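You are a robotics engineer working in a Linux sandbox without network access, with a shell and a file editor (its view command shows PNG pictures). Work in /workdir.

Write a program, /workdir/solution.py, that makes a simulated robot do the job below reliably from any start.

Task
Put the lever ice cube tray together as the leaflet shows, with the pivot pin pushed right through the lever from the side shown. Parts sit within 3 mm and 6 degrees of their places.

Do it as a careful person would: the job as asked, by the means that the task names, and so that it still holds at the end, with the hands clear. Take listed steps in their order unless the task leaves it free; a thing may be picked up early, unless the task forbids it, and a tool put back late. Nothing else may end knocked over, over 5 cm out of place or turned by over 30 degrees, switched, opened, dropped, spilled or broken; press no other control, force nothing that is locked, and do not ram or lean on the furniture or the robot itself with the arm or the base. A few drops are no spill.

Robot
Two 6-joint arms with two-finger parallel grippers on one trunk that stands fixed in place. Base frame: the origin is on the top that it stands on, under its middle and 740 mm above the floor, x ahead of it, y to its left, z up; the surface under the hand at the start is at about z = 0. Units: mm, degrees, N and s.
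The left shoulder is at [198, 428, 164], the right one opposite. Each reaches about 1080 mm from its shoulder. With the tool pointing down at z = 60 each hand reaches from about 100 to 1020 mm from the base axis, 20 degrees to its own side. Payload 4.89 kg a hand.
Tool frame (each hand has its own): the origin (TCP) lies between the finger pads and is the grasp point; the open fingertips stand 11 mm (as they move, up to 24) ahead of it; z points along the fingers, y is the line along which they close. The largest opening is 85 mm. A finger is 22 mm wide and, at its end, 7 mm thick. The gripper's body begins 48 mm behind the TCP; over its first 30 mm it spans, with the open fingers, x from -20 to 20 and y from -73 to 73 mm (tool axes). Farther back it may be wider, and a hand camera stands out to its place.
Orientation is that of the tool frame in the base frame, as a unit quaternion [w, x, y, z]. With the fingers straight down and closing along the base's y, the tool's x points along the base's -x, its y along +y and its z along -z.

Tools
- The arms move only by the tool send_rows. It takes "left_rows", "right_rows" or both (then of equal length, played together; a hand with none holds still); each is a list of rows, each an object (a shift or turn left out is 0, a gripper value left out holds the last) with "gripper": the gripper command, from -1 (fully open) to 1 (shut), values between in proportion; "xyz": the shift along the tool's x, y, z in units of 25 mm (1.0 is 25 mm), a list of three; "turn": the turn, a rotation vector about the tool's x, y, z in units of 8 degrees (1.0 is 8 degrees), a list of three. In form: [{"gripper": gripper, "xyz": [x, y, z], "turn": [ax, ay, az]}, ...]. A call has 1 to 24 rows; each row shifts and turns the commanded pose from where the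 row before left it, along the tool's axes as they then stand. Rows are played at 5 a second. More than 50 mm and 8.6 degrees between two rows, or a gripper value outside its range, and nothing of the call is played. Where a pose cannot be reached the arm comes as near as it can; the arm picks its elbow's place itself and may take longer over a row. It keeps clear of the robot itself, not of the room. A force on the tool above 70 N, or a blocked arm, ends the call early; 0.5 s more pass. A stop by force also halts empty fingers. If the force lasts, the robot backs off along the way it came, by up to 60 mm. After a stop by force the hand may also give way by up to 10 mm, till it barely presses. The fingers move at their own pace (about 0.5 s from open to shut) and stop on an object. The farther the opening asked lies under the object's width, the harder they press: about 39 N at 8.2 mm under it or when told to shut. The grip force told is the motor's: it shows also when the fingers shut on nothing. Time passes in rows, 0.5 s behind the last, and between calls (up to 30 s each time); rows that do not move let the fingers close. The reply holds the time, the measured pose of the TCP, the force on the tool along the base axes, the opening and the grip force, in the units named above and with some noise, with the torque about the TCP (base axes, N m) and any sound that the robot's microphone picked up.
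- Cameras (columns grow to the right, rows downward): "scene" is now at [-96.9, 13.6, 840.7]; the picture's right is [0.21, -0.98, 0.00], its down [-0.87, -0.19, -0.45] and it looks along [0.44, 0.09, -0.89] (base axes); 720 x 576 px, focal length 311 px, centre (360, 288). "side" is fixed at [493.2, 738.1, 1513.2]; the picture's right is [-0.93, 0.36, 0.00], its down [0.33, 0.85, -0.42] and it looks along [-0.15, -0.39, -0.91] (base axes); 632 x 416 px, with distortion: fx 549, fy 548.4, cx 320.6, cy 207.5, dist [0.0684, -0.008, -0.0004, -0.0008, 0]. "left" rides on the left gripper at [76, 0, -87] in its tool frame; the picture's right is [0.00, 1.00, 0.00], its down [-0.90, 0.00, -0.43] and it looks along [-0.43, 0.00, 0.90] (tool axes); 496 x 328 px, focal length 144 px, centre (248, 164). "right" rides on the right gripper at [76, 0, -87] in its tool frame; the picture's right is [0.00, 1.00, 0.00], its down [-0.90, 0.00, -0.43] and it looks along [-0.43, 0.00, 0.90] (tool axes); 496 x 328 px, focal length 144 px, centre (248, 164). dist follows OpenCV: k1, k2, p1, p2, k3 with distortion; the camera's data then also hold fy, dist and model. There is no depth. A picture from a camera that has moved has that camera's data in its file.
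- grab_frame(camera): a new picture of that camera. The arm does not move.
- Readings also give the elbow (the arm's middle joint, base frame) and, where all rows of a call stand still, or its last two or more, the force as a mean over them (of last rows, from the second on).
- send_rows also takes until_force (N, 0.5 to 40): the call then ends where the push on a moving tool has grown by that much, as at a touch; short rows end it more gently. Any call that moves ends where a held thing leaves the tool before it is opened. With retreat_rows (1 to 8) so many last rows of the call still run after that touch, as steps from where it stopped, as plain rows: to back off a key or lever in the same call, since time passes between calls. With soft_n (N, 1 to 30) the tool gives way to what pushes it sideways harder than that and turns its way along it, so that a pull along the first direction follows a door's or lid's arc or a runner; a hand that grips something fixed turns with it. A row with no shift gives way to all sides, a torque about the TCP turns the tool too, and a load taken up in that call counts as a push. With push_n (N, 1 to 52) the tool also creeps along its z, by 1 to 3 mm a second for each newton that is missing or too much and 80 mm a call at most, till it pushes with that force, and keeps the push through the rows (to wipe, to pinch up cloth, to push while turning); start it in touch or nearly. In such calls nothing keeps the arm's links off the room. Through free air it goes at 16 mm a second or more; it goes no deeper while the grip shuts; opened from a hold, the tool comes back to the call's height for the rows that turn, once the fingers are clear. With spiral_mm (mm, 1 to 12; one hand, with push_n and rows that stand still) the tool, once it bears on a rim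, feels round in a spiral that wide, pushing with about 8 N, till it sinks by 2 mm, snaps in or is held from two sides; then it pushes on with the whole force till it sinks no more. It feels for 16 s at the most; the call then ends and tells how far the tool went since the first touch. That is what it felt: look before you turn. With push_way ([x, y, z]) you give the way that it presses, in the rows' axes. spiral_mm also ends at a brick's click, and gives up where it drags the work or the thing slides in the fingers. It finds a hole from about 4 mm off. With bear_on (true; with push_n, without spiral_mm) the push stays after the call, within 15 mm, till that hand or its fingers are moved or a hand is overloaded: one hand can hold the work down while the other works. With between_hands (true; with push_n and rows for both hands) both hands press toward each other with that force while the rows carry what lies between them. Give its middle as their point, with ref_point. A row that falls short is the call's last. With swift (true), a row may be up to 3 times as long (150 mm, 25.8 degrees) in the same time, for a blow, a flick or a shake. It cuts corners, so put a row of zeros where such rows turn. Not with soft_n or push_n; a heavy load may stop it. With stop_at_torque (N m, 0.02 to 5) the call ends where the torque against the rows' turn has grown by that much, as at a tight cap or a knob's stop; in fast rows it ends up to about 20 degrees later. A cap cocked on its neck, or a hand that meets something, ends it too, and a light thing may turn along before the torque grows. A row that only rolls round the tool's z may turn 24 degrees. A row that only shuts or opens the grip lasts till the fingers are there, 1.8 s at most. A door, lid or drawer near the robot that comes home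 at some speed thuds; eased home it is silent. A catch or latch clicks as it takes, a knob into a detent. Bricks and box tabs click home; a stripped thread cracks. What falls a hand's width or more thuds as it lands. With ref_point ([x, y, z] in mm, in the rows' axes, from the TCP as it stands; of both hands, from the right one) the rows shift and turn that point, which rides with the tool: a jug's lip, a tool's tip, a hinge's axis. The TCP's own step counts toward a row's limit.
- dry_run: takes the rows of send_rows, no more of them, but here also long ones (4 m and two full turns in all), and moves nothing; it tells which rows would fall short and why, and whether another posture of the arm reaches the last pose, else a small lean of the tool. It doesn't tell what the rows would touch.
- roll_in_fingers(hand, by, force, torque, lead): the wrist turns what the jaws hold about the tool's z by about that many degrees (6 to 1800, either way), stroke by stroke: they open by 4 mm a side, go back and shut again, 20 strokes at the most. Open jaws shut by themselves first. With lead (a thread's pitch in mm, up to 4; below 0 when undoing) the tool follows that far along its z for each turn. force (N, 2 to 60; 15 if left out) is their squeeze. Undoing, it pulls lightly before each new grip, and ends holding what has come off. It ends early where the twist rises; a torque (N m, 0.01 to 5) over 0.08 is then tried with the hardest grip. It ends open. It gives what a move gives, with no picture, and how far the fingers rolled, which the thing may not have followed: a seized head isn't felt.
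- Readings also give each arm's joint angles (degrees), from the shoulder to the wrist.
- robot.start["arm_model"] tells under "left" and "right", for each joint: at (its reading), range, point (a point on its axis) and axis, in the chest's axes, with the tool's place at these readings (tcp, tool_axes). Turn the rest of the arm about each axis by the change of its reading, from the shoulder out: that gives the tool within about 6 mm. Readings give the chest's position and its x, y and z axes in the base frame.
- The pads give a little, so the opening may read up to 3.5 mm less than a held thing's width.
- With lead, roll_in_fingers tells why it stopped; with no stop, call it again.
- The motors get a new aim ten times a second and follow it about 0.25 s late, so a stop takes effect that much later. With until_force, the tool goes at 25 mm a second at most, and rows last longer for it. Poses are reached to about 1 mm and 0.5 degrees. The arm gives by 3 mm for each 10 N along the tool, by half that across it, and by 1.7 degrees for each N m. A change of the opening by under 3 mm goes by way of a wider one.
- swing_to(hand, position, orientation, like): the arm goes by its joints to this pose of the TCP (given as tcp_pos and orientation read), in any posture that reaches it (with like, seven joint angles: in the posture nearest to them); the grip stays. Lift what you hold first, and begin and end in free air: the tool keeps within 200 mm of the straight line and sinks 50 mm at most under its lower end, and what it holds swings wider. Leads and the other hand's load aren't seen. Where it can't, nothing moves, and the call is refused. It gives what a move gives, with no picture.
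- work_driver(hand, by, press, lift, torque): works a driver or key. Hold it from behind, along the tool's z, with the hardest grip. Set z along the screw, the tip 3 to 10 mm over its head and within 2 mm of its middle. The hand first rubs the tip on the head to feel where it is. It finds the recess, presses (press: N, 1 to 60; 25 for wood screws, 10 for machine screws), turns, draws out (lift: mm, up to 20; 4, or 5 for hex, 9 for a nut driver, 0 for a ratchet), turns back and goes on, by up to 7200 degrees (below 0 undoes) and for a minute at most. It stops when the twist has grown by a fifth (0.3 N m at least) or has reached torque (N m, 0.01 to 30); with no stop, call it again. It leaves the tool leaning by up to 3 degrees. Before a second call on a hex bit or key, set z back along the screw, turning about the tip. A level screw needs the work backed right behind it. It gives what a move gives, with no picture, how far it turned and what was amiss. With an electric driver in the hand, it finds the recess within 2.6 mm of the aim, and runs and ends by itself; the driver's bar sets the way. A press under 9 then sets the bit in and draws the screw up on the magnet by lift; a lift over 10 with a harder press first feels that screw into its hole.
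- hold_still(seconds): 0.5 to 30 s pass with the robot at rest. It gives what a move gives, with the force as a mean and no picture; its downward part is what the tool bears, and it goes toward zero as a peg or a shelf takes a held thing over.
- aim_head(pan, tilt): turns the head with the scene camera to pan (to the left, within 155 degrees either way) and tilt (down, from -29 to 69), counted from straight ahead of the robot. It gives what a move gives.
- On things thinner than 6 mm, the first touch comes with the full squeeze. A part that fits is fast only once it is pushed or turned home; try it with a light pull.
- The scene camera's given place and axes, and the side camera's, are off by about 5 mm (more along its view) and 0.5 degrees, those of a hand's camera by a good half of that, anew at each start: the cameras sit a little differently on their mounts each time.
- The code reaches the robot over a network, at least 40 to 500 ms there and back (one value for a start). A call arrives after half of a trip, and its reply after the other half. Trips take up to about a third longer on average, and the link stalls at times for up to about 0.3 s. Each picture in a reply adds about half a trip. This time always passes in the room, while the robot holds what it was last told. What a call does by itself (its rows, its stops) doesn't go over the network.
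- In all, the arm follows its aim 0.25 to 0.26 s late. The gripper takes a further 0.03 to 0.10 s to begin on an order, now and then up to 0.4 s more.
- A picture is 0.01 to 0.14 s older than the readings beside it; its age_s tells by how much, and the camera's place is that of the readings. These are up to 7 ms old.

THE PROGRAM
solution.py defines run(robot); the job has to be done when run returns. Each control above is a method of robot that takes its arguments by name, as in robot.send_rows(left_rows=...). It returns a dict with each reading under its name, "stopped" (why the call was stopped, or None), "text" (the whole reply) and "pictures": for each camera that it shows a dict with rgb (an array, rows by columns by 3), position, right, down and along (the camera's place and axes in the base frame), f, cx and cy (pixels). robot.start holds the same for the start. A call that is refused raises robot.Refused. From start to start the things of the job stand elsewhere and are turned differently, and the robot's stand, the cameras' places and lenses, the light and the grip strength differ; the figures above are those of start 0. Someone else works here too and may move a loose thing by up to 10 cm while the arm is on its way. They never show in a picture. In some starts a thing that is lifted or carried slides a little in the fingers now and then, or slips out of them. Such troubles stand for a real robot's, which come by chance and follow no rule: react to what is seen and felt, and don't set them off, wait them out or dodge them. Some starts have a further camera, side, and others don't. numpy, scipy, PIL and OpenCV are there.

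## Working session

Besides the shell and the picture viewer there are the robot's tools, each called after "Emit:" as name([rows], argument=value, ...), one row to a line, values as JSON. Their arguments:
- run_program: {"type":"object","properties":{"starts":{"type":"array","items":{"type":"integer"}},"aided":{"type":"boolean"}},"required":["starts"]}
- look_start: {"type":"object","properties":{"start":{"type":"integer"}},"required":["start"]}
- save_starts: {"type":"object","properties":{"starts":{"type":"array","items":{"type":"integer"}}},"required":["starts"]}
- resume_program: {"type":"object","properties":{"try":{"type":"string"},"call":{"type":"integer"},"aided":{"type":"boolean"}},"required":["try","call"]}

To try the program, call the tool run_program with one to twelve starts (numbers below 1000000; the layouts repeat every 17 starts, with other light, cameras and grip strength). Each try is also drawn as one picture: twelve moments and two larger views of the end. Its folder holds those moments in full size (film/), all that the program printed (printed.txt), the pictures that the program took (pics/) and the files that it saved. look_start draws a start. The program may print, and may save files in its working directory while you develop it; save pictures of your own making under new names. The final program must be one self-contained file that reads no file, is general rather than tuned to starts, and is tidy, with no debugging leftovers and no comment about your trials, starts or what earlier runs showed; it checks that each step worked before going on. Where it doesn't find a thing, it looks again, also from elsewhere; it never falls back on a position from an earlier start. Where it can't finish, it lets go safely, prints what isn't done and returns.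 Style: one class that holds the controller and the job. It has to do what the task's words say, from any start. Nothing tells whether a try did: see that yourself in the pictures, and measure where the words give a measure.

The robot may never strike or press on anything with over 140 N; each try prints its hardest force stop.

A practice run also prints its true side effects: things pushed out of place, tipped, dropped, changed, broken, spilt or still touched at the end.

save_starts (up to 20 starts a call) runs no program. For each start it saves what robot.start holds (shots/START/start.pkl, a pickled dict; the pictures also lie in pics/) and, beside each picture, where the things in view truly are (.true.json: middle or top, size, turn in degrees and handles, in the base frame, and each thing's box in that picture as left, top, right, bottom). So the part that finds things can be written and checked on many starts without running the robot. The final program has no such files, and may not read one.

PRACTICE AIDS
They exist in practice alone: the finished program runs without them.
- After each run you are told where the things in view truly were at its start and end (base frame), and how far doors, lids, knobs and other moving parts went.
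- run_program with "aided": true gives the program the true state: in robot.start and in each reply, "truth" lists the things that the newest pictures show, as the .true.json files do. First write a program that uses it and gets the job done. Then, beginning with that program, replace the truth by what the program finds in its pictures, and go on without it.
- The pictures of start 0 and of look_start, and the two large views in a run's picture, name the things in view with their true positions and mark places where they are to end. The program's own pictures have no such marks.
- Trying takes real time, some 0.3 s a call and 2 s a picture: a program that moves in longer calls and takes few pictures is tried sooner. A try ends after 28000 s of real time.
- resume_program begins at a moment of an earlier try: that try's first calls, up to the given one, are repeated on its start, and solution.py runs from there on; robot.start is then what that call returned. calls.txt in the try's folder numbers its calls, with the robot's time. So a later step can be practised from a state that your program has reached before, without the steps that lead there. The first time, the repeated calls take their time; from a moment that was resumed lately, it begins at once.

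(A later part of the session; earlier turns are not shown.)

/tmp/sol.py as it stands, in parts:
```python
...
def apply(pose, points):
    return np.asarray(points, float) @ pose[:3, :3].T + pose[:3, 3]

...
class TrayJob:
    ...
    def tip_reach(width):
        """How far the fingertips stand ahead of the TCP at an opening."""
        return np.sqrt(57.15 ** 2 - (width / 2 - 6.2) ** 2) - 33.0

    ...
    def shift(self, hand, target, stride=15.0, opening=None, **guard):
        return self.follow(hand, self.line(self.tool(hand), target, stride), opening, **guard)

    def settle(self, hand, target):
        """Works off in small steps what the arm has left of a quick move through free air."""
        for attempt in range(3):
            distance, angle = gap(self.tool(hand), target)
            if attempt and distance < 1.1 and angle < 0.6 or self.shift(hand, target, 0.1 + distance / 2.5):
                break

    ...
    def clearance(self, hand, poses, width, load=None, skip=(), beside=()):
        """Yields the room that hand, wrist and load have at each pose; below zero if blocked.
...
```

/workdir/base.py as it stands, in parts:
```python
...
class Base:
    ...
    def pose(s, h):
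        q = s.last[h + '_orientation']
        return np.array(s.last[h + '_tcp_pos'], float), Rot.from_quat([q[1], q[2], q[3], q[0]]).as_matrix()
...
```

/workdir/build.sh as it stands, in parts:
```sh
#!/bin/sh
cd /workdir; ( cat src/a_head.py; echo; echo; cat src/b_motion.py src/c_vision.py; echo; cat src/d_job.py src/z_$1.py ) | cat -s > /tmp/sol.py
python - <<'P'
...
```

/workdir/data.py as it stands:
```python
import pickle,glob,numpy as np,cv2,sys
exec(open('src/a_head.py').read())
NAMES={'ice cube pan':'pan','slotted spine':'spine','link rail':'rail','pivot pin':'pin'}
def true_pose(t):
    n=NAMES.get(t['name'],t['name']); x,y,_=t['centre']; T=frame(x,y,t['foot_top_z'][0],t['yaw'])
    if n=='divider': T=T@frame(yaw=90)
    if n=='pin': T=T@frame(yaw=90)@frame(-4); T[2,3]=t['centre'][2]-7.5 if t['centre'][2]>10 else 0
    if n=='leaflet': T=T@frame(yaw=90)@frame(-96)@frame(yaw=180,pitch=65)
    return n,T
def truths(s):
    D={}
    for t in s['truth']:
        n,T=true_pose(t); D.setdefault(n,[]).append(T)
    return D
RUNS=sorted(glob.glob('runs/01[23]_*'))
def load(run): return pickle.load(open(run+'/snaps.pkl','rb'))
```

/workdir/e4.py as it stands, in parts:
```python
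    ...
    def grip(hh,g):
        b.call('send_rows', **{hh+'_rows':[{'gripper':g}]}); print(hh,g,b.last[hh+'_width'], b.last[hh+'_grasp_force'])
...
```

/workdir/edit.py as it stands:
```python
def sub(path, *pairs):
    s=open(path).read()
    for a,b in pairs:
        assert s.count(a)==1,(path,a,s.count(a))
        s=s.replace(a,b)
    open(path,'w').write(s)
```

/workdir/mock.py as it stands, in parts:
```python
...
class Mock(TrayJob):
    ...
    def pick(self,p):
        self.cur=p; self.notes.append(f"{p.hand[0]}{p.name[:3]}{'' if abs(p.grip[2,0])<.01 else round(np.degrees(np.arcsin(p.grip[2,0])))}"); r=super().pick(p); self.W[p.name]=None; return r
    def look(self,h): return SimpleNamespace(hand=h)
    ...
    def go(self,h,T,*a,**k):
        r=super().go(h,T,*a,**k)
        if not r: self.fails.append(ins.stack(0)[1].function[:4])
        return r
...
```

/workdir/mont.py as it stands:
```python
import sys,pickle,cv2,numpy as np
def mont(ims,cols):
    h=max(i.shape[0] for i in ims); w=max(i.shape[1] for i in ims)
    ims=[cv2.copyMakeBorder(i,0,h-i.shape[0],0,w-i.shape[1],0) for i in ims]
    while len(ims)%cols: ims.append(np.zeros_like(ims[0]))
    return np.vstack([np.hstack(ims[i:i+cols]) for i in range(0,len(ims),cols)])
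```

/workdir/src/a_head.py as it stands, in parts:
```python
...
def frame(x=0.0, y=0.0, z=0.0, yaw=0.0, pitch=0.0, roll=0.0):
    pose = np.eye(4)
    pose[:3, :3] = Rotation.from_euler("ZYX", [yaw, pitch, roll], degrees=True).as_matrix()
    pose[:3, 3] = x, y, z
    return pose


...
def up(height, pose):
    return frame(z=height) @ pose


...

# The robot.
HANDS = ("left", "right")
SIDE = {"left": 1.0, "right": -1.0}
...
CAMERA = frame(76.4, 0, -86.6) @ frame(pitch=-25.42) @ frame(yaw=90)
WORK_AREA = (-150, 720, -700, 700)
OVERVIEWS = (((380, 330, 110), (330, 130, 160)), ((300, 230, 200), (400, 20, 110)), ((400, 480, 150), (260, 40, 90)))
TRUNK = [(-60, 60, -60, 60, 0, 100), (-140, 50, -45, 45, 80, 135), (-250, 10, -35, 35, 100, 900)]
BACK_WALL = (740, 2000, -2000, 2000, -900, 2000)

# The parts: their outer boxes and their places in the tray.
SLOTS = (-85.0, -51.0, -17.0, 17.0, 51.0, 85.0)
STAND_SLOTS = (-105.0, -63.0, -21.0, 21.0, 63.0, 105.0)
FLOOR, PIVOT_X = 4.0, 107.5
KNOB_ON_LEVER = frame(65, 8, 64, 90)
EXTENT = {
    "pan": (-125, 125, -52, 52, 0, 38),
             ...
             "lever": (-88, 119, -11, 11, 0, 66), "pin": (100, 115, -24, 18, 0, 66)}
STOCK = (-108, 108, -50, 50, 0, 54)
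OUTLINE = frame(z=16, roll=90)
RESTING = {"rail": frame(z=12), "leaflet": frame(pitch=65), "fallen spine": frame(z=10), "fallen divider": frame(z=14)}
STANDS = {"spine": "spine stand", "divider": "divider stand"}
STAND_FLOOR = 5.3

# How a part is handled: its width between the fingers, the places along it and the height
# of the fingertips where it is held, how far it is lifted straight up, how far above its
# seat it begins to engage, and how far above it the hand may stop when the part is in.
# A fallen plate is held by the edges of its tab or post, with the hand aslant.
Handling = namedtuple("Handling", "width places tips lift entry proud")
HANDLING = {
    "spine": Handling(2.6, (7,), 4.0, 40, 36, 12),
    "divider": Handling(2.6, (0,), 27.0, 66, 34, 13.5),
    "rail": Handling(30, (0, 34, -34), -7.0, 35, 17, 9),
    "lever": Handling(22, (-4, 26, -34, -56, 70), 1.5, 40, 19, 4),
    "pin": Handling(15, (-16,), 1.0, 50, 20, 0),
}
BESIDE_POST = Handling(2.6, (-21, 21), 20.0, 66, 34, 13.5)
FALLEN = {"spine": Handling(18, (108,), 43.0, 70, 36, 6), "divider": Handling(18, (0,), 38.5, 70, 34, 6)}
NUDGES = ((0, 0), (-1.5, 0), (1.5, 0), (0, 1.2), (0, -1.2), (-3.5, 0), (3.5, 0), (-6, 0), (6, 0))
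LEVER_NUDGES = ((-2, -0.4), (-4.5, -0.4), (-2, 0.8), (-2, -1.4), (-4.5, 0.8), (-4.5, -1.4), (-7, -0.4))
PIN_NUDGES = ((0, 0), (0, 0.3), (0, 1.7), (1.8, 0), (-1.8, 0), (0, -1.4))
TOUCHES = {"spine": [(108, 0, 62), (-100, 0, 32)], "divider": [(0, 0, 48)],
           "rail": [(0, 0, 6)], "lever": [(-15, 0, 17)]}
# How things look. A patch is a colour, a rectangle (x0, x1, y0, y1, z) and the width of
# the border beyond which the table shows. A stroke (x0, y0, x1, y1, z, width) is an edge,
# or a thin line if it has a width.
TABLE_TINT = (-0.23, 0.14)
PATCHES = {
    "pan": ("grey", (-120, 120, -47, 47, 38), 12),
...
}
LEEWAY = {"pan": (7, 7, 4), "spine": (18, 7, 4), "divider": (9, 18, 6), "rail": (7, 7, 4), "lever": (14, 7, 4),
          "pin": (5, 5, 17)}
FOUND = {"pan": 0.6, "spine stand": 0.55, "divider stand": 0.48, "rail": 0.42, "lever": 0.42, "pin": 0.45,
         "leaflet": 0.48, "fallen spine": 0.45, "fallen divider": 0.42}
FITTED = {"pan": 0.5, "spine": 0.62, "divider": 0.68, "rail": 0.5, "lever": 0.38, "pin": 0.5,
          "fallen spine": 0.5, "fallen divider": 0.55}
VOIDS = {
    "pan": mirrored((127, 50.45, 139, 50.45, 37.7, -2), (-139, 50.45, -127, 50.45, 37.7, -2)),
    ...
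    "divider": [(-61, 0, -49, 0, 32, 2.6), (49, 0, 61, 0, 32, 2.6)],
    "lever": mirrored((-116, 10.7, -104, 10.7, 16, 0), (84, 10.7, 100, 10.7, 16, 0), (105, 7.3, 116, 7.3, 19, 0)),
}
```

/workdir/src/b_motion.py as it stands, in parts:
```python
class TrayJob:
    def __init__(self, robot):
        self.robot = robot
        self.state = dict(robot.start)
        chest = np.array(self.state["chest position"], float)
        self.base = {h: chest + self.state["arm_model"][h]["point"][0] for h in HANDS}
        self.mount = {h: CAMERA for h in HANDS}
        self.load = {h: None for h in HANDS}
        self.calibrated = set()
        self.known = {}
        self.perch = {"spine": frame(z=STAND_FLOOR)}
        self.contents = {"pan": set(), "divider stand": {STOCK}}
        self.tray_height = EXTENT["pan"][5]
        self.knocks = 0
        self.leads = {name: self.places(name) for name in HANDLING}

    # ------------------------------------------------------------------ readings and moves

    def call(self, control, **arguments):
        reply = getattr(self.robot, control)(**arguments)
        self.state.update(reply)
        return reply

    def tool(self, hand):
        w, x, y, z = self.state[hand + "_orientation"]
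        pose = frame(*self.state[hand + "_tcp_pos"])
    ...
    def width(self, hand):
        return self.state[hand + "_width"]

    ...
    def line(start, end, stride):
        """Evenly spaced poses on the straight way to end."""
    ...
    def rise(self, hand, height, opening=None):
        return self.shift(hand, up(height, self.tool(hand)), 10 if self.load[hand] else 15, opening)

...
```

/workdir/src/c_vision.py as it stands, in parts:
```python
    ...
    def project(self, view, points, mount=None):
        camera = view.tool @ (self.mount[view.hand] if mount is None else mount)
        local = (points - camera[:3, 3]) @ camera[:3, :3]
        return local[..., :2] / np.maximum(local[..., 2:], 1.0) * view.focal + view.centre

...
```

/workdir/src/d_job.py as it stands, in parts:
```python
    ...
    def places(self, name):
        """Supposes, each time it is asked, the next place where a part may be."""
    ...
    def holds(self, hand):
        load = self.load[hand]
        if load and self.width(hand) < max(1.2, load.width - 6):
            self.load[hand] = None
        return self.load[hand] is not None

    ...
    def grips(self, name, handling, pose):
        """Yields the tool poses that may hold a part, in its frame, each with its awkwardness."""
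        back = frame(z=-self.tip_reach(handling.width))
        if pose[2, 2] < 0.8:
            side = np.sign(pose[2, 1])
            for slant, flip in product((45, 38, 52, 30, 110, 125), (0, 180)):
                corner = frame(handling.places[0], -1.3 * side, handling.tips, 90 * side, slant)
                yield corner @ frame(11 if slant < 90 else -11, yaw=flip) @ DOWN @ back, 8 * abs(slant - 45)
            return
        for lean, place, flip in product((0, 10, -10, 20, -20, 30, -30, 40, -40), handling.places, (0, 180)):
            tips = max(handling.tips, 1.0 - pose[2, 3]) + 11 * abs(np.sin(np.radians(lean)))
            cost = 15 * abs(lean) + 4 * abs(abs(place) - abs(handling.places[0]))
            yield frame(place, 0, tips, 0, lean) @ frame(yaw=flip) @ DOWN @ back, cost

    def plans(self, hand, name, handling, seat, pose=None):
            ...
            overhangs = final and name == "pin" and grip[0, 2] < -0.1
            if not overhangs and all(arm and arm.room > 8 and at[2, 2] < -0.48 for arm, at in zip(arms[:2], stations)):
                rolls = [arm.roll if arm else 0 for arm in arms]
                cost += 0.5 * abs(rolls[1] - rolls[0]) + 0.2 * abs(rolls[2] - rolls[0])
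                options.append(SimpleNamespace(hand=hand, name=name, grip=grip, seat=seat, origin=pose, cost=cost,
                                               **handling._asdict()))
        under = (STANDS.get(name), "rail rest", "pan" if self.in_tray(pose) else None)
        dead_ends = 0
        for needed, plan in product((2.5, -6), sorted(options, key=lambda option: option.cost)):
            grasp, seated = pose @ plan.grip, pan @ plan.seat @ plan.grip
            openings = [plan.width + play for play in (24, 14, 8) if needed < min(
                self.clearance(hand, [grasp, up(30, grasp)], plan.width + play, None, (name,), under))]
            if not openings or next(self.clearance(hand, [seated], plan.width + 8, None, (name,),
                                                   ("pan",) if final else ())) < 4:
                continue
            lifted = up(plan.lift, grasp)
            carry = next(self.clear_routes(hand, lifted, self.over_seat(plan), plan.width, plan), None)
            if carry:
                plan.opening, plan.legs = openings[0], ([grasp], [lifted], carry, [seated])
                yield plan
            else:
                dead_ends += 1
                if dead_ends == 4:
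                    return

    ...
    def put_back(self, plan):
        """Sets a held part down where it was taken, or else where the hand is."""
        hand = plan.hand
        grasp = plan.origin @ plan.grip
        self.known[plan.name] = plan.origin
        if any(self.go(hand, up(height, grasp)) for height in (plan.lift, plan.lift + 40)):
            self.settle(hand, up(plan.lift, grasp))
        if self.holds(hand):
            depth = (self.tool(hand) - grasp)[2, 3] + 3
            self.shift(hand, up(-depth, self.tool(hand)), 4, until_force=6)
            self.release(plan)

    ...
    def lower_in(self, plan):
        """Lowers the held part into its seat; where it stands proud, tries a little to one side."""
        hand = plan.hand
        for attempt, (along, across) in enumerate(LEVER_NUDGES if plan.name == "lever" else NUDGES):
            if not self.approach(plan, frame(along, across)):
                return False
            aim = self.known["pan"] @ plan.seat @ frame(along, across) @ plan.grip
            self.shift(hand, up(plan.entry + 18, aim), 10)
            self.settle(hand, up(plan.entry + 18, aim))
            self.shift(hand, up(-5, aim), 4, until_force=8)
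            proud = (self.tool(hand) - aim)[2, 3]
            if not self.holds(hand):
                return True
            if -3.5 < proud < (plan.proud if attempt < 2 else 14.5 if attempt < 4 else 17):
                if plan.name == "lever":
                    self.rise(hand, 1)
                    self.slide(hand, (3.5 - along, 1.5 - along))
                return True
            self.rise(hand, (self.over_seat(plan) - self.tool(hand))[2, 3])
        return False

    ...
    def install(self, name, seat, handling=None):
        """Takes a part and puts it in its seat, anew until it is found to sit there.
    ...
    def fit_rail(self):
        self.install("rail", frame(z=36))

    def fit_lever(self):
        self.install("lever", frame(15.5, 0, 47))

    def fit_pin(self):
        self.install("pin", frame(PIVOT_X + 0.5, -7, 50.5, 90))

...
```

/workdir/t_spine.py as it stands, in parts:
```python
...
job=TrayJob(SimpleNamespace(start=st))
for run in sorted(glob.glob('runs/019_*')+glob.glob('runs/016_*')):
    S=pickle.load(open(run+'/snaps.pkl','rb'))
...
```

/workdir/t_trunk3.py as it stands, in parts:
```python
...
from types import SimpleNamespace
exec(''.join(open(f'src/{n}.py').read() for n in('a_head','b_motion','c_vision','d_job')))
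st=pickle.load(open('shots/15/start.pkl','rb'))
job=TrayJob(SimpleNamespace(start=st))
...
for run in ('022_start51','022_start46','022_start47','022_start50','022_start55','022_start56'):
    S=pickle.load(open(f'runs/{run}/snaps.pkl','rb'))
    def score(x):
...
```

View /workdir/v/a.png

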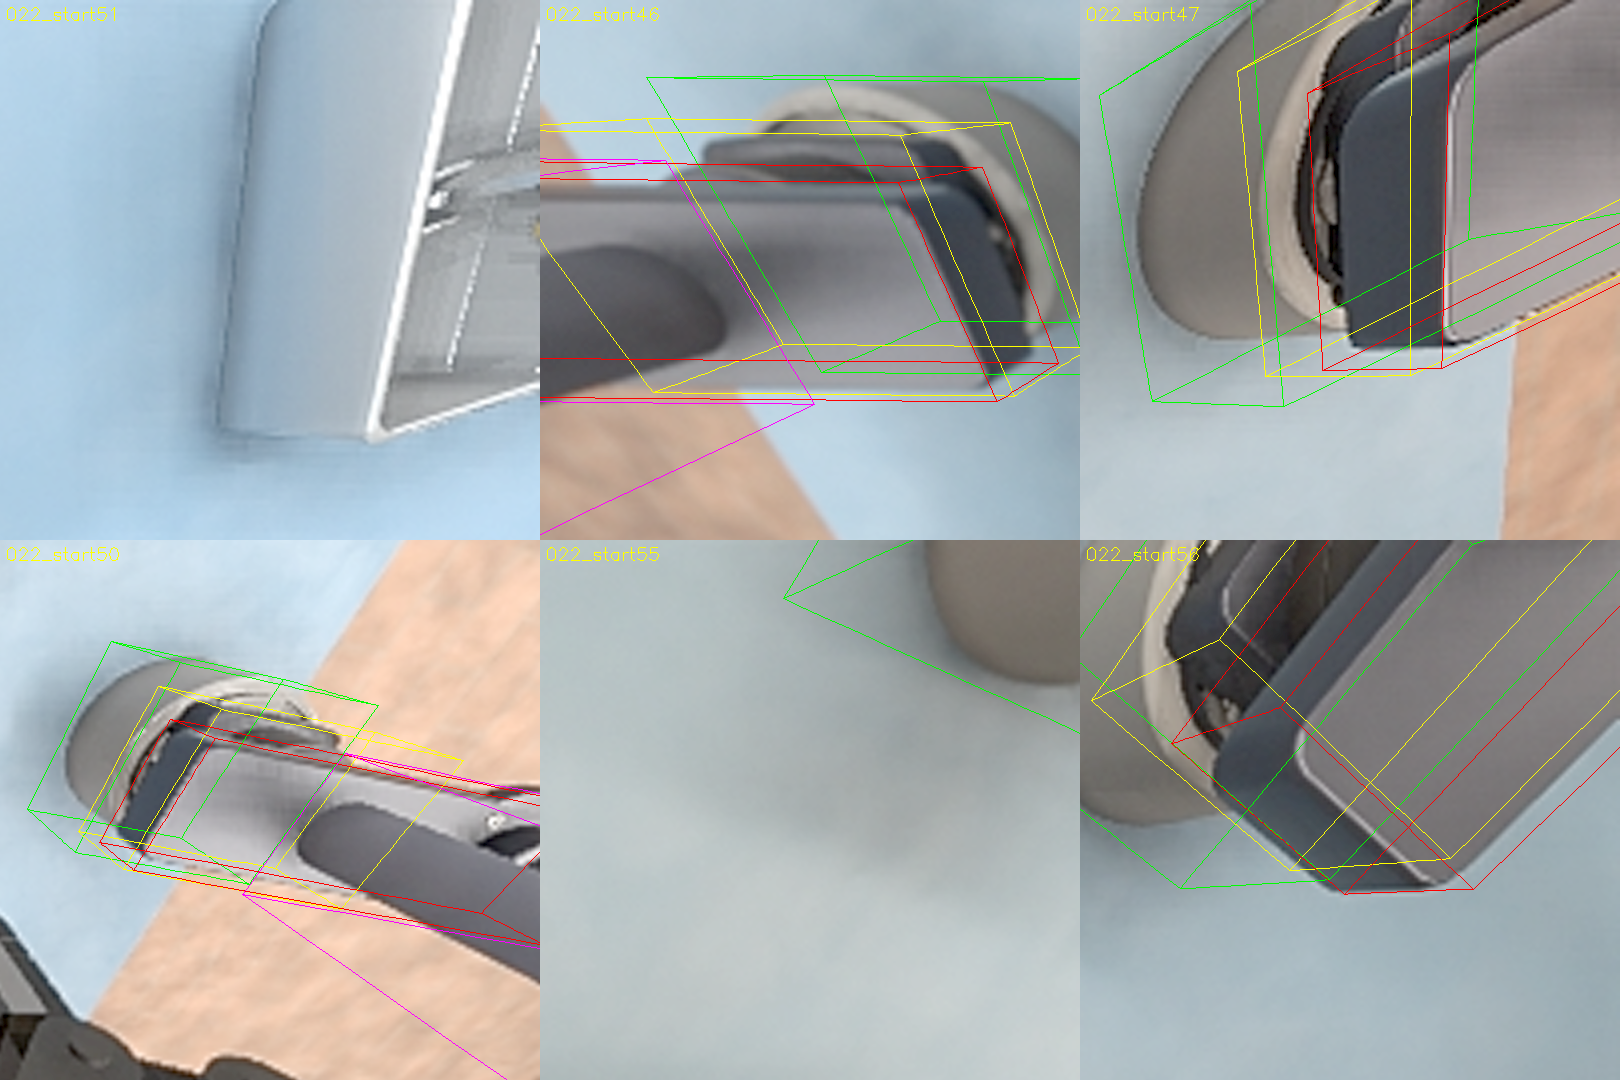

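```bash
cd /workdir && nproc && (for n in $(seq 0 16); do echo $n; done | xargs -P 4 -n 1 python3 mock.py > /tmp/mock_before.txt 2>&1); sort -n /tmp/mock_before.txt | grep -v assembled
cp -r src /tmp/src_022
python3 - <<'EOF'
from edit import sub
sub('src/a_head.py',
('''TRUNK = [(-60, 60, -60, 60, 0, 100), (-140, 50, -45, 45, 80, 135), (-250, 10, -35, 35, 100, 900)]''',
'''TRUNK = [(-52, 52, -52, 52, 0, 50), (-60, 56, -40, 40, 50, 86), (0, 69, -31, 31, 80, 110),
         (-140, 30, -45, 45, 80, 135), (-250, 10, -35, 35, 100, 900)]'''),
('''# How a part is handled: its width between the fingers, the places along it and the height
# of the fingertips where it is held, how far it is lifted straight up, how far above its
# seat it begins to engage, and how far above it the hand may stop when the part is in.
# A fallen plate is held by the edges of its tab or post, with the hand aslant.
Handling = namedtuple("Handling", "width places tips lift entry proud")
HANDLING = {
    "spine": Handling(2.6, (7,), 4.0, 40, 36, 12),
    "divider": Handling(2.6, (0,), 27.0, 66, 34, 13.5),
    "rail": Handling(30, (0, 34, -34), -7.0, 35, 17, 9),
    "lever": Handling(22, (-4, 26, -34, -56, 70), 1.5, 40, 19, 4),
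    "pin": Handling(15, (-16,), 1.0, 50, 20, 0),
}
BESIDE_POST = Handling(2.6, (-21, 21), 20.0, 66, 34, 13.5)
FALLEN = {"spine": Handling(18, (108,), 43.0, 70, 36, 6), "divider": Handling(18, (0,), 38.5, 70, 34, 6)}
NUDGES = ((0, 0), (-1.5, 0), (1.5, 0), (0, 1.2), (0, -1.2), (-3.5, 0), (3.5, 0), (-6, 0), (6, 0))
''','''# How a part is handled: its width between the fingers, the places (x, z) of the fingertips
# where it may be held, how far it is lifted straight up, how far above its seat it begins to
# engage, and how far below and above its aim the hand may stop when the part is in.
# A fallen plate is held by the edges of its tab or post, with the hand aslant.
Handling = namedtuple("Handling", "width holds lift entry below above")
SHOULDERS = [(x, 20) for x in (-21, 21, -30, 30)]
HANDLING = {
    "spine": Handling(2.6, [(7, 4)], 40, 36, 3.5, 12),
    "divider": Handling(2.6, [(0, 27)] + SHOULDERS, 66, 34, 3.5, 13.5),
    "rail": Handling(30, [(x, -7) for x in (0, 34, -34)], 35, 17, 11, 9),
    "lever": Handling(22, [(x, 1.5) for x in (-4, 26, -34, -56, 70)], 40, 19, 3.5, 4),
    "pin": Handling(15, [(-16, 1)], 50, 20, 0, 0),
}
BESIDE_POST = HANDLING["divider"]._replace(holds=SHOULDERS)
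FALLEN = {"spine": Handling(18, [(108, 43)], 70, 36, 3.5, 6), "divider": Handling(18, [(0, 38.5)], 70, 34, 3.5, 6)}
NUDGES = ((0, 0), (-1.5, 0), (1.5, 0), (0, 1.2), (0, -1.2), (-3.5, 0), (3.5, 0))
'''))
sub('src/d_job.py',
('''        back = frame(z=-self.tip_reach(handling.width))
        if pose[2, 2] < 0.8:''','''        back = frame(z=-self.tip_reach(handling.width))
        best_place, best_height = handling.holds[0]
        if pose[2, 2] < 0.8:'''),
('frame(handling.places[0], -1.3 * side, handling.tips, 90 * side, slant)','frame(best_place, -1.3 * side, best_height, 90 * side, slant)'),
('''        for lean, place, flip in product((0, 10, -10, 20, -20, 30, -30, 40, -40), handling.places, (0, 180)):
            tips = max(handling.tips, 1.0 - pose[2, 3]) + 11 * abs(np.sin(np.radians(lean)))
            cost = 15 * abs(lean) + 4 * abs(abs(place) - abs(handling.places[0]))''',
'''        for lean, (place, height), flip in product((0, 10, -10, 20, -20, 30, -30, 40, -40), handling.holds, (0, 180)):
            tips = max(height, 1.0 - pose[2, 3]) + 11 * abs(np.sin(np.radians(lean)))
            cost = 15 * abs(lean) + 4 * abs(abs(place) - abs(best_place))'''),
('''            grasp, seated = pose @ plan.grip, pan @ plan.seat @ plan.grip
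            openings = [plan.width + play for play in (24, 14, 8) if needed < min(
                self.clearance(hand, [grasp, up(30, grasp)], plan.width + play, None, (name,), under))]
''','''            grasp, seated = pose @ plan.grip, pan @ plan.seat @ plan.grip
            lifted = up(plan.lift, grasp)
            openings = [plan.width + play for play in (24, 14, 8) if needed < min(
                self.clearance(hand, [grasp, up(30, grasp), lifted], plan.width + play, None, (name,), under))]
'''),
('''            lifted = up(plan.lift, grasp)
            carry =''','''            carry ='''),
('for needed, plan in product((2.5, -6),','for needed, plan in product((3, -6),'),
('''        if any(self.go(hand, up(height, grasp)) for height in (plan.lift, plan.lift + 40)):
            self.settle(hand, up(plan.lift, grasp))
''','''        if any(self.go(hand, up(plan.lift + more, grasp)) for more in (0, 40, -8)):
            self.settle(hand, up(plan.lift, grasp))
'''),
('self.shift(hand, up(-5, aim), 4, until_force=8)','self.shift(hand, up(-plan.below - 1.5, aim), 4, until_force=8)'),
('if -3.5 < proud < (plan.proud if','if -plan.below < proud < (plan.above if'),
)
EOF
(for n in $(seq 0 16); do echo $n; done | xargs -P 4 -n 1 python3 mock.py > /tmp/mock_after.txt 2>&1); sort -n /tmp/mock_after.txt | grep -v assembled
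```

```text
2
0 sim 453 cpu 26 rspi ldiv ldiv ldiv ldiv ldiv ldiv rrai rlev-10 rpin {}
1 sim 452 cpu 79 rspi ldiv10 ldiv10 ldiv10 ldiv10 ldiv10 ldiv10 rrai rlev10 rpin {'<gen': 2}
2 sim 467 cpu 32 rspi ldiv ldiv ldiv ldiv10 ldiv10 ldiv rrai rlev10 rpin {}
3 sim 458 cpu 41 rspi ldiv ldiv ldiv ldiv ldiv ldiv rrai rlev20 rpin {'insp': 1}
4 sim 449 cpu 24 rspi ldiv ldiv ldiv ldiv ldiv ldiv rrai rlev rpin {'reac': 1}
5 sim 462 cpu 28 rspi ldiv ldiv ldiv ldiv ldiv ldiv rrai rlev20 rpin {'<gen': 2, 'insp': 2}
6 sim 465 cpu 39 rspi ldiv ldiv ldiv ldiv ldiv10 ldiv10 rrai rlev20 rpin {'insp': 2}
7 sim 451 cpu 35 rspi ldiv10 ldiv10 ldiv10 ldiv10 ldiv10 ldiv rrai10 rlev10 rpin {}
8 sim 447 cpu 18 rspi ldiv ldiv ldiv ldiv ldiv ldiv rrai rlev10 rpin {}
9 sim 470 cpu 23 rspi ldiv ldiv ldiv ldiv ldiv ldiv rrai rlev-10 rpin {'insp': 4}
10 sim 469 cpu 81 rspi ldiv ldiv ldiv ldiv ldiv ldiv rrai rlev rpin {'<gen': 2, 'touc': 3, 'insp': 2}
12 sim 467 cpu 88 rspi ldiv ldiv ldiv10 ldiv10 ldiv10 ldiv10 rrai10 llev lpin {}
13 sim 465 cpu 29 rspi ldiv ldiv ldiv ldiv10 ldiv10 ldiv10 rrai rlev30 rpin {'insp': 1}
14 sim 453 cpu 45 rspi ldiv ldiv ldiv ldiv ldiv10 ldiv10 rrai10 rlev10 rpin {}
15 sim 519 cpu 113 rspi rdiv40 ldiv ldiv ldiv ldiv ldiv rrai llev10 lpin {'insp': 13, 'touc': 6, 'reac': 1}
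16 sim 453 cpu 25 rspi rdiv ldiv ldiv ldiv ldiv ldiv rrai rlev30 rpin {'insp': 1}
0 sim 454 cpu 65 rspi ldiv ldiv ldiv ldiv ldiv ldiv rrai rlev-10 rpin {}
1 sim 452 cpu 117 rspi ldiv10 ldiv10 ldiv10 ldiv10 ldiv10 ldiv rrai rlev10 rpin {'<gen': 2}
2 sim 468 cpu 63 rspi ldiv ldiv ldiv ldiv ldiv ldiv rrai rlev10 rpin {}
3 sim 459 cpu 44 rspi ldiv ldiv ldiv ldiv ldiv ldiv rrai rlev20 rpin {'insp': 1}
4 sim 450 cpu 29 rspi ldiv ldiv ldiv ldiv ldiv ldiv rrai rlev rpin {'reac': 1}
5 sim 462 cpu 33 rspi ldiv ldiv ldiv ldiv ldiv ldiv rrai rlev20 rpin {'<gen': 2, 'insp': 2}
6 sim 465 cpu 68 rspi ldiv ldiv ldiv ldiv ldiv ldiv10 rrai rlev20 rpin {'insp': 2}
7 sim 452 cpu 50 rspi ldiv ldiv10 ldiv10 ldiv10 ldiv10 ldiv rrai10 rlev10 rpin {}
8 sim 448 cpu 23 rspi ldiv ldiv ldiv ldiv ldiv ldiv rrai rlev10 rpin {}
9 sim 470 cpu 27 rspi ldiv ldiv ldiv ldiv ldiv ldiv rrai rlev-10 rpin {'insp': 4}
10 sim 469 cpu 96 rspi ldiv ldiv ldiv ldiv ldiv ldiv rrai rlev rpin {'<gen': 2, 'touc': 3, 'insp': 2}
12 sim 468 cpu 111 rspi ldiv ldiv ldiv ldiv10 ldiv10 ldiv10 rrai10 llev lpin {}
13 sim 456 cpu 57 rspi ldiv ldiv ldiv ldiv10 ldiv10 ldiv10 rrai rlev-20 rpin {}
14 sim 453 cpu 64 rspi ldiv ldiv ldiv ldiv ldiv ldiv10 rrai10 rlev10 rpin {}
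15 sim 474 cpu 81 rspi ldiv10 ldiv ldiv ldiv ldiv ldiv rrai rlev lpin {'touc': 3, 'insp': 2}
16 sim 453 cpu 31 rspi rdiv ldiv ldiv ldiv ldiv ldiv rrai rlev30 rpin {'insp': 1}
```

```bash
cd /workdir && python3 - <<'EOF'
from edit import sub
sub('src/d_job.py',('cost = 15 * abs(lean) + 4 * abs(abs(place) - abs(best_place))','cost = 15 * abs(lean) + 4 * abs(abs(place) - abs(best_place)) + 20 * (best_height - height)'))
sub('mock.py',('''round(np.degrees(np.arcsin(p.grip[2,0])))}")''','''round(np.degrees(np.arcsin(p.grip[2,0])))}@{apply(p.grip,[0,0,self.tip_reach(p.width)])[0]:.0f}")'''))
EOF
(for n in 15 1 2 6 7 12 13 14; do echo $n; done | xargs -P 2 -n 1 python3 mock.py > /tmp/mock_after.txt 2>&1); sort -n /tmp/mock_after.txt | grep -v assembled
```

```text
1 sim 452 cpu 55 rspi@7 ldiv10@0 ldiv10@0 ldiv10@0 ldiv10@0 ldiv10@0 ldiv@30 rrai@0 rlev10@-4 rpin@-16 {'<gen': 2}
2 sim 468 cpu 29 rspi@7 ldiv@30 ldiv@0 ldiv@0 ldiv10@0 ldiv10@0 ldiv@21 rrai@0 rlev10@-4 rpin@-16 {}
6 sim 465 cpu 31 rspi@7 ldiv@0 ldiv@0 ldiv@0 ldiv@0 ldiv10@0 ldiv10@21 rrai@0 rlev20@-56 rpin@-16 {'insp': 2}
7 sim 452 cpu 24 rspi@7 ldiv10@0 ldiv10@0 ldiv10@0 ldiv10@0 ldiv10@0 ldiv@21 rrai10@-34 rlev10@26 rpin@-16 {}
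12 sim 468 cpu 55 rspi@7 ldiv@0 ldiv@0 ldiv10@0 ldiv10@0 ldiv10@0 ldiv10@21 rrai10@-34 llev@-4 lpin@-16 {}
13 sim 456 cpu 26 rspi@7 ldiv@0 ldiv@0 ldiv@0 ldiv10@0 ldiv10@0 ldiv10@21 rrai@0 rlev-20@26 rpin@-16 {}
14 sim 453 cpu 29 rspi@7 ldiv@0 ldiv@0 ldiv@0 ldiv@0 ldiv10@0 ldiv10@21 rrai10@-34 rlev10@26 rpin@-16 {}
15 sim 474 cpu 67 rspi@7 ldiv20@0 ldiv@0 ldiv@0 ldiv@0 ldiv@0 ldiv@21 rrai@0 rlev@-4 lpin@-16 {'touc': 3, 'insp': 2}
```

```bash
cd /workdir && python3 - <<'EOF'
from edit import sub
sub('src/a_head.py',
('''# The robot.
HANDS''','''# The robot: arm lengths, the hand camera's mount, places to look from, and boxes to keep out of.
HANDS'''),
('''OVERVIEWS = (((380, 330, 110), (330, 130, 160)), ((300, 230, 200), (400, 20, 110)), ((400, 480, 150), (260, 40, 90)))
''','''OVERVIEWS = (((380, 330, 110), (330, 130, 160)),
             ((300, 230, 200), (400, 20, 110)),
             ((400, 480, 150), (260, 40, 90)))
'''),
('''# The parts: their outer boxes and their places in the tray.
SLOTS = (-85.0, -51.0, -17.0, 17.0, 51.0, 85.0)
STAND_SLOTS = (-105.0, -63.0, -21.0, 21.0, 63.0, 105.0)
FLOOR, PIVOT_X = 4.0, 107.5
KNOB_ON_LEVER = frame(65, 8, 64, 90)
EXTENT = {''','''# The parts' seats in the tray. The pin goes in toward +y, so its knob ends on the side that the leaflet shows.
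FLOOR, PIVOT_X = 4.0, 107.5
SLOTS = (-85.0, -51.0, -17.0, 17.0, 51.0, 85.0)
RAIL_SEAT = frame(z=36)
LEVER_SEAT = frame(15.5, 0, 47)
PIN_SEAT = frame(PIVOT_X + 0.5, -7, 50.5, 90)
KNOB_ON_LEVER = frame(65, 8, 64, 90)

# Outer boxes: of each thing, of what a fitted part adds to the pan, and of the dividers in their stand.
EXTENT = {'''),
('''STOCK = (-108, 108, -50, 50, 0, 54)
OUTLINE = frame(z=16, roll=90)
RESTING = {"rail": frame(z=12), "leaflet": frame(pitch=65), "fallen spine": frame(z=10), "fallen divider": frame(z=14)}
STANDS = {"spine": "spine stand", "divider": "divider stand"}
STAND_FLOOR = 5.3
''','''STOCK = (-108, 108, -50, 50, 0, 54)

# How things rest before they are fitted. A fallen plate is told by the frame of its outline.
STANDS = {"spine": "spine stand", "divider": "divider stand"}
STAND_SLOTS = (-105.0, -63.0, -21.0, 21.0, 63.0, 105.0)
STAND_FLOOR = 5.3
OUTLINE = frame(z=16, roll=90)
RESTING = {"rail": frame(z=12), "leaflet": frame(pitch=65), "fallen spine": frame(z=10), "fallen divider": frame(z=14)}
'''),
('''NUDGES = ((0, 0), (-1.5, 0), (1.5, 0), (0, 1.2), (0, -1.2), (-3.5, 0), (3.5, 0))
''','''
# The aims at a seat, one after the other: along and across the part; for the pin, across and up.
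NUDGES = ((0, 0), (-1.5, 0), (1.5, 0), (0, 1.2), (0, -1.2), (-3.5, 0), (3.5, 0))
'''),
('''TOUCHES = {"spine"''','''
# Spots on top of a part where the fingertips feel whether it is down.
TOUCHES = {"spine"'''),
('''# the border beyond which the table shows. A stroke (x0, y0, x1, y1, z, width) is an edge,
# or a thin line if it has a width.
''','''# the border beyond which the table shows. A stroke (x0, y0, x1, y1, z, width) is an edge,
# or a thin line if it has a width; a width below zero asks for a bright line. Voids are
# strokes past a thing's ends, which must not show.
'''),
('''LEEWAY = {"pan": (7, 7, 4), "spine": (18, 7, 4), "divider": (9, 18, 6), "rail": (7, 7, 4), "lever": (14, 7, 4),
          "pin": (5, 5, 17)}
FOUND = {"pan": 0.6, "spine stand": 0.55, "divider stand": 0.48, "rail": 0.42, "lever": 0.42, "pin": 0.45,
         "leaflet": 0.48, "fallen spine": 0.45, "fallen divider": 0.42}
FITTED = {"pan": 0.5, "spine": 0.62, "divider": 0.68, "rail": 0.5, "lever": 0.38, "pin": 0.5,
          "fallen spine": 0.5, "fallen divider": 0.55}
''',''),
('''(105, 7.3, 116, 7.3, 19, 0)),
}
''','''(105, 7.3, 116, 7.3, 19, 0)),
}

# How far a thing may be from the guess at it (along, across, turn), the patch score of a
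# thing that is surely found, and the share of its strokes that a good fit shows.
LEEWAY = {"pan": (7, 7, 4), "spine": (18, 7, 4), "divider": (9, 18, 6), "rail": (7, 7, 4), "lever": (14, 7, 4),
          "pin": (5, 5, 17)}
FOUND = {"pan": 0.6, "spine stand": 0.55, "divider stand": 0.48, "rail": 0.42, "lever": 0.42, "pin": 0.45,
         "leaflet": 0.48, "fallen spine": 0.45, "fallen divider": 0.42}
FITTED = {"pan": 0.5, "spine": 0.62, "divider": 0.68, "rail": 0.5, "lever": 0.38, "pin": 0.5,
          "fallen spine": 0.5, "fallen divider": 0.55}


'''))
sub('src/d_job.py',
('self.install("rail", frame(z=36))','self.install("rail", RAIL_SEAT)'),
('self.install("lever", frame(15.5, 0, 47))','self.install("lever", LEVER_SEAT)'),
('self.install("pin", frame(PIVOT_X + 0.5, -7, 50.5, 90))','self.install("pin", PIN_SEAT)'))
sub('src/b_motion.py',
('''class TrayJob:
    def __init__(self, robot):
        self.robot = robot
        self.state = dict(robot.start)
        chest = np.array(self.state["chest position"], float)
        self.base = {h: chest + self.state["arm_model"][h]["point"][0] for h in HANDS}
        self.mount = {h: CAMERA for h in HANDS}
        self.load = {h: None for h in HANDS}
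        self.calibrated = set()
        self.known = {}
        self.perch = {"spine": frame(z=STAND_FLOOR)}
        self.contents = {"pan": set(), "divider stand": {STOCK}}
        self.tray_height = EXTENT["pan"][5]
        self.knocks = 0
        self.leads = {name: self.places(name) for name in HANDLING}
''','''class TrayJob:
    """Finds the parts with the hand cameras, fits them one by one, and checks each by touch or sight."""

    def __init__(self, robot):
        self.robot = robot
        self.state = dict(robot.start)
        chest = np.array(self.state["chest position"], float)
        self.base = {hand: chest + self.state["arm_model"][hand]["point"][0] for hand in HANDS}
        self.mount = {hand: CAMERA for hand in HANDS}
        self.calibrated = set()
        self.load = {hand: None for hand in HANDS}                    # the plan for the part that a hand holds
        self.known = {}                                               # the poses of things, as last seen
        self.perch = {"spine": frame(z=STAND_FLOOR)}                  # where the next plate sits in its stand
        self.contents = {"pan": set(), "divider stand": {STOCK}}      # boxes round what a thing carries
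        self.leads = {name: self.places(name) for name in HANDLING}   # where to look next for a part
        self.tray_height = EXTENT["pan"][5]
        self.knocks = 0
'''))
EOF
cat build.sh; ./build.sh final; awk 'length>120{print FILENAME": "FNR": "length}' src/{a_head,b_motion,c_vision,d_job}.py; python3 -m pyflakes solution.py 2>&1 | head; python3 -m pycodestyle --max-line-length=120 solution.py 2>&1 | head -3; wc -l solution.py; sed -n 1,12p src/a_head.py; sed -n 185,225p solution.py
```

```text
#!/bin/sh
cd /workdir; ( cat src/a_head.py; echo; echo; cat src/b_motion.py src/c_vision.py; echo; cat src/d_job.py src/z_$1.py ) | cat -s > /tmp/sol.py
python - <<'P'
import re
s=open('/tmp/sol.py').read()
s=re.sub(r'\n\n(def |class |# The robot\.)',r'\n\n\n\1',s)
open('/workdir/solution.py','w').write(s)
P
python -m py_compile solution.py && wc -l solution.py
1343 solution.py
src/b_motion.py: 209: 125
src/c_vision.py: 170: 124
python3.13: No module named pyflakes
python3.13: No module named pycodestyle
1343 solution.py
"""Assembles the lever ice cube tray: spine, six dividers, link rail, lever, pivot pin.

Units are mm, degrees and N. Poses are 4 x 4 matrices. A part's frame has x along its
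length, y the way the fingers close on it and z up from its foot. The tray's frame is the
pan's, with x toward the spine's post.
"""
from collections import namedtuple
from itertools import islice, product
from types import SimpleNamespace

import cv2
import numpy as np
    "fallen spine": [(*ends, 0, 0) for ends in (
        (-115, -16, 0, -16), (0, -16, 115, -16), (-117, 16, 0, 16), (0, 16, 97, 16), (-119.6, -10, -119.6, 15),
        (119.6, -10, 119.6, 15), (99, 18, 99, 42), (117.1, 18, 117.1, 42), (102, 46, 114, 46))],
    "fallen divider": [(side * x0, y0, side * x1, y1, 0, 0) for side in (1, -1) for x0, y0, x1, y1 in (
        (5, -16, 43, -16), (11, 16, 46, 16), (47.3, -11, 47.5, 15), (9, 18, 9, 28), (0, 32, 6, 32))],
}
VOIDS = {
    "pan": mirrored((127, 50.45, 139, 50.45, 37.7, -2), (-139, 50.45, -127, 50.45, 37.7, -2)),
    "spine": [(-134, 0, -121, 0, 32, 2.6), (118.5, 0, 130, 0, 62, 2.6)],
    "divider": [(-61, 0, -49, 0, 32, 2.6), (49, 0, 61, 0, 32, 2.6)],
    "lever": mirrored((-116, 10.7, -104, 10.7, 16, 0), (84, 10.7, 100, 10.7, 16, 0), (105, 7.3, 116, 7.3, 19, 0)),
}

# How far a thing may be from the guess at it (along, across, turn), the patch score of a
# thing that is surely found, and the share of its strokes that a good fit shows.
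LEEWAY = {"pan": (7, 7, 4), "spine": (18, 7, 4), "divider": (9, 18, 6), "rail": (7, 7, 4), "lever": (14, 7, 4),
          "pin": (5, 5, 17)}
FOUND = {"pan": 0.6, "spine stand": 0.55, "divider stand": 0.48, "rail": 0.42, "lever": 0.42, "pin": 0.45,
         "leaflet": 0.48, "fallen spine": 0.45, "fallen divider": 0.42}
FITTED = {"pan": 0.5, "spine": 0.62, "divider": 0.68, "rail": 0.5, "lever": 0.38, "pin": 0.5,
          "fallen spine": 0.5, "fallen divider": 0.55}


class TrayJob:
    """Finds the parts with the hand cameras, fits them one by one, and checks each by touch or sight."""

    def __init__(self, robot):
        self.robot = robot
        self.state = dict(robot.start)
        chest = np.array(self.state["chest position"], float)
        self.base = {hand: chest + self.state["arm_model"][hand]["point"][0] for hand in HANDS}
        self.mount = {hand: CAMERA for hand in HANDS}
        self.calibrated = set()
        self.load = {hand: None for hand in HANDS}                    # the plan for the part that a hand holds
        self.known = {}                                               # the poses of things, as last seen
        self.perch = {"spine": frame(z=STAND_FLOOR)}                  # where the next plate sits in its stand
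        self.contents = {"pan": set(), "divider stand": {STOCK}}      # boxes round what a thing carries
        self.leads = {name: self.places(name) for name in HANDLING}   # where to look next for a part
        self.tray_height = EXTENT["pan"][5]
        self.knocks = 0
```

```bash
cd /workdir && ls; ls v | head -50; sed -n 205,212p src/b_motion.py; sed -n 166,172p src/c_vision.py
```

```text
__pycache__
attempts.py
ba.py
base.py
build.sh
calls.py
data.py
dbg.py
dbg2.py
dbg3.py
drops.py
e1.py
e2.py
e3.py
e4.py
e5.py
e6.py
edit.py
ends.py
ends2.py
exp_pin.py
kin.py
lay.py
leaf.py
lg.py
mkexp.py
mock.py
mont.py
mounts.pkl
ov.py
ov2.py
pics
pinend.py
pintrace.py
prouds.py
rect.py
runs
shots
show.py
solution.py
src
src_v1
start0
t1.py
t2.py
t_49.py
t_cal.py
t_cmd.py
t_cmd2.py
t_fall.py
t_fit.py
t_lever.py
t_pan.py
t_prof.py
t_prof2.py
t_raised.py
t_s3.py
t_search.py
t_spine.py
t_stand.py
t_table.py
t_trunk.py
t_trunk2.py
t_trunk3.py
trace.py
trace2.py
v
vt.py
a.png
b.png
m1.png
m2.png
            return
        first, last = self.polar(hand, start), self.polar(hand, end)
        top = max(first[2], last[2])
        nodes = [first, last]
        for swing, radius, z, turn in product((0, 0.35, 0.65, 1), (None, 310, 420), (None, top, top + 45, 350), (0, 0.5, 1)):
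            via = first + (last - first) * [swing, swing, swing, turn, turn, turn]
            via[1:3] = radius or via[1], z or via[2]
            nodes.append(via)
        product = np.mean(rise * fall, axis=-1) * np.where(widths == 0, 1, -1)[:, None]
        strength = np.sqrt(np.maximum(product, 0)) * ((widths >= 0)[:, None] | (rise.sum(-1) > 0))
        peaks = np.zeros_like(strength)
        middle = strength[:, 1:-1]
        peaks[:, 1:-1] = (middle >= strength[:, :-2]) * (middle > strength[:, 2:]) * middle ** 2 / (middle ** 2 + 0.05 ** 2)
        return shown, normal, peaks
```

```bash
cd /workdir && cat leaf.py | head -40; python3 - <<'EOF'
from edit import sub
sub('src/b_motion.py',('''        for swing, radius, z, turn in product((0, 0.35, 0.65, 1), (None, 310, 420), (None, top, top + 45, 350), (0, 0.5, 1)):
''','''        heights = None, top, top + 45, 350
        for swing, radius, z, turn in product((0, 0.35, 0.65, 1), (None, 310, 420), heights, (0, 0.5, 1)):
'''))
sub('src/c_vision.py',('''        product = np.mean(rise * fall, axis=-1) * np.where(widths == 0, 1, -1)[:, None]
        strength = np.sqrt(np.maximum(product, 0)) * ((widths >= 0)[:, None] | (rise.sum(-1) > 0))
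''','''        contrast = np.mean(rise * fall, axis=-1) * np.where(widths == 0, 1, -1)[:, None]
        strength = np.sqrt(np.maximum(contrast, 0)) * ((widths >= 0)[:, None] | (rise.sum(-1) > 0))
'''),('''        peaks[:, 1:-1] = (middle >= strength[:, :-2]) * (middle > strength[:, 2:]) * middle ** 2 / (middle ** 2 + 0.05 ** 2)
''','''        highest = (middle >= strength[:, :-2]) & (middle > strength[:, 2:])
        peaks[:, 1:-1] = highest * middle ** 2 / (middle ** 2 + 0.05 ** 2)
'''))
EOF
cat > leaf2.py <<'EOF'
import pickle,sys,numpy as np,glob
from types import SimpleNamespace
exec(''.join(open(f'src/{n}.py').read() for n in('a_head','b_motion','c_vision','d_job')))
st=pickle.load(open('shots/15/start.pkl','rb'))
job=TrayJob(SimpleNamespace(start=st))
ims=[]
for run in sorted(glob.glob('runs/019_*')+glob.glob('runs/022_*')):
    S=pickle.load(open(f'{run}/snaps.pkl','rb'))
    Lf=S[6]['known']['leaflet']
    u,v=np.meshgrid(np.linspace(210,-210,420),np.linspace(0,-295,295))
    pts=apply(Lf,np.c_[v.ravel(),u.ravel(),0*u.ravel()]).reshape(295,420,3)
    best=None
    for x in S:
        view=SimpleNamespace(hand=x['hand'],tool=x['tool'],focal=x['pic']['f'],centre=np.array([x['pic']['cx'],x['pic']['cy']])-.5)
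        c=job.project(view,pts[[150,150,290,290],[210,419,419,210]],x['mount'])
        cam=x['tool']@CAMERA
        if ((pts[220,300]-cam[:3,3])@cam[:3,2])<50: continue
        if (c<0).any() or (c[:,0]>496).any() or (c[:,1]>200).any(): continue
        a=cv2.contourArea(c.astype(np.float32))
        if best is None or a>best[0]: best=a,x,view
    if best is None: continue
    a,x,view=best
    px=job.project(view,pts,x['mount']).astype(np.float32)
    im=cv2.remap(np.ascontiguousarray(x['pic']['rgb'][...,::-1]),px,None,cv2.INTER_CUBIC)
    cv2.putText(im,run[-7:]+f' {a:.0f}',(5,15),0,.5,(0,0,255)); ims.append(im)
from mont import mont
cv2.imwrite('v/a.png',mont(ims,4)); print(len(ims))
EOF
python3 leaf2.py
```

```text
import pickle,glob,numpy as np,cv2
from solution import *
from mont import mont
ims=[]
for run in sorted(glob.glob('runs/01[23]_*'))+['runs/010_start11','runs/010_start3']:
    S=pickle.load(open(run+'/snaps.pkl','rb'))
    t=[t for s in S for t in s['truth'] if t['name']=='leaflet'][0]
    T=frame(*t['centre'][:2],0,t['yaw'])@frame(yaw=90)@frame(-96)@frame(yaw=180,pitch=63)
    U,V=np.meshgrid(np.arange(70,215,.6),np.arange(-105,0,.6))
    P=apply(T,np.stack([V,U,0*U],-1)); best=None
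    for s in S:
        C=s['tool']@CAMERA; c=apply(inverse(C),P); uv=(c[...,:2]/c[...,2:]*s['pic']['f']+[247.5,163.5]).astype('f4')
        if c[...,2].min()<20: continue
        im=cv2.remap(s['pic']['rgb'][...,::-1].copy(),uv[...,0],uv[...,1],cv2.INTER_CUBIC)
        vis=(im.max(-1)>70).mean()
        ar=min(np.linalg.norm(uv[0,-1]-uv[0,0])/145,np.linalg.norm(uv[-1,0]-uv[0,0])/105)
        sc=ar*vis**6
        if best is None or sc>best[0]: best=(sc,im)
    im=best[1].copy(); cv2.putText(im,run[5:],(2,12),0,.45,(255,0,0)); ims.append(im)
cv2.imwrite('v/a.png',mont(ims,5))
1
```

View /workdir/v/a.png

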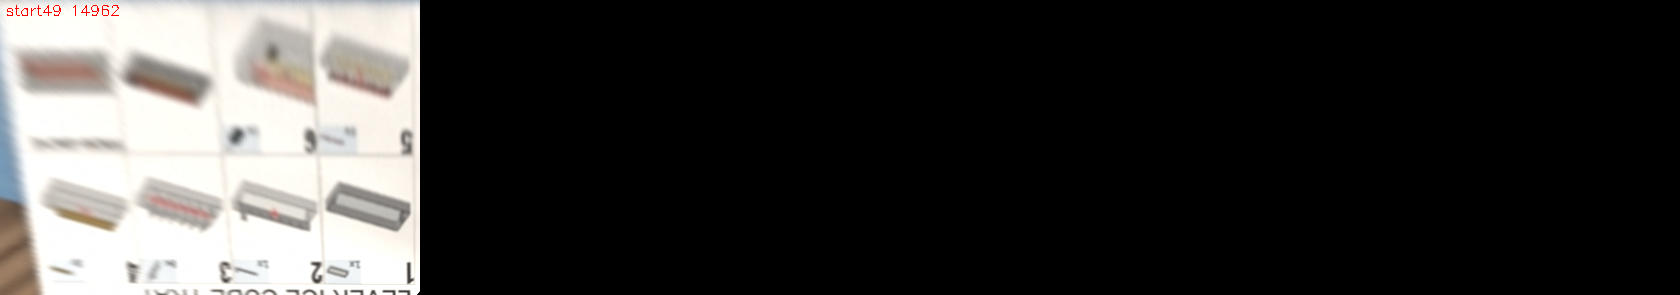

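```bash
cd /workdir && sed -e "s#sorted(glob.glob('runs/01\[23\]_\*'))+\['runs/010_start11','runs/010_start3'\]#sorted(glob.glob('runs/019_*')+glob.glob('runs/022_*'))#" -e "s#np.arange(70,215,.6),np.arange(-105,0,.6)#np.arange(-125,25,.6),np.arange(-125,0,.6)#" leaf.py > leaf3.py && python3 leaf3.py && python3 -c "
import cv2; im=cv2.imread('/workdir/v/a.png'); print(im.shape)"
```

```text
(1045, 1250, 3)
```

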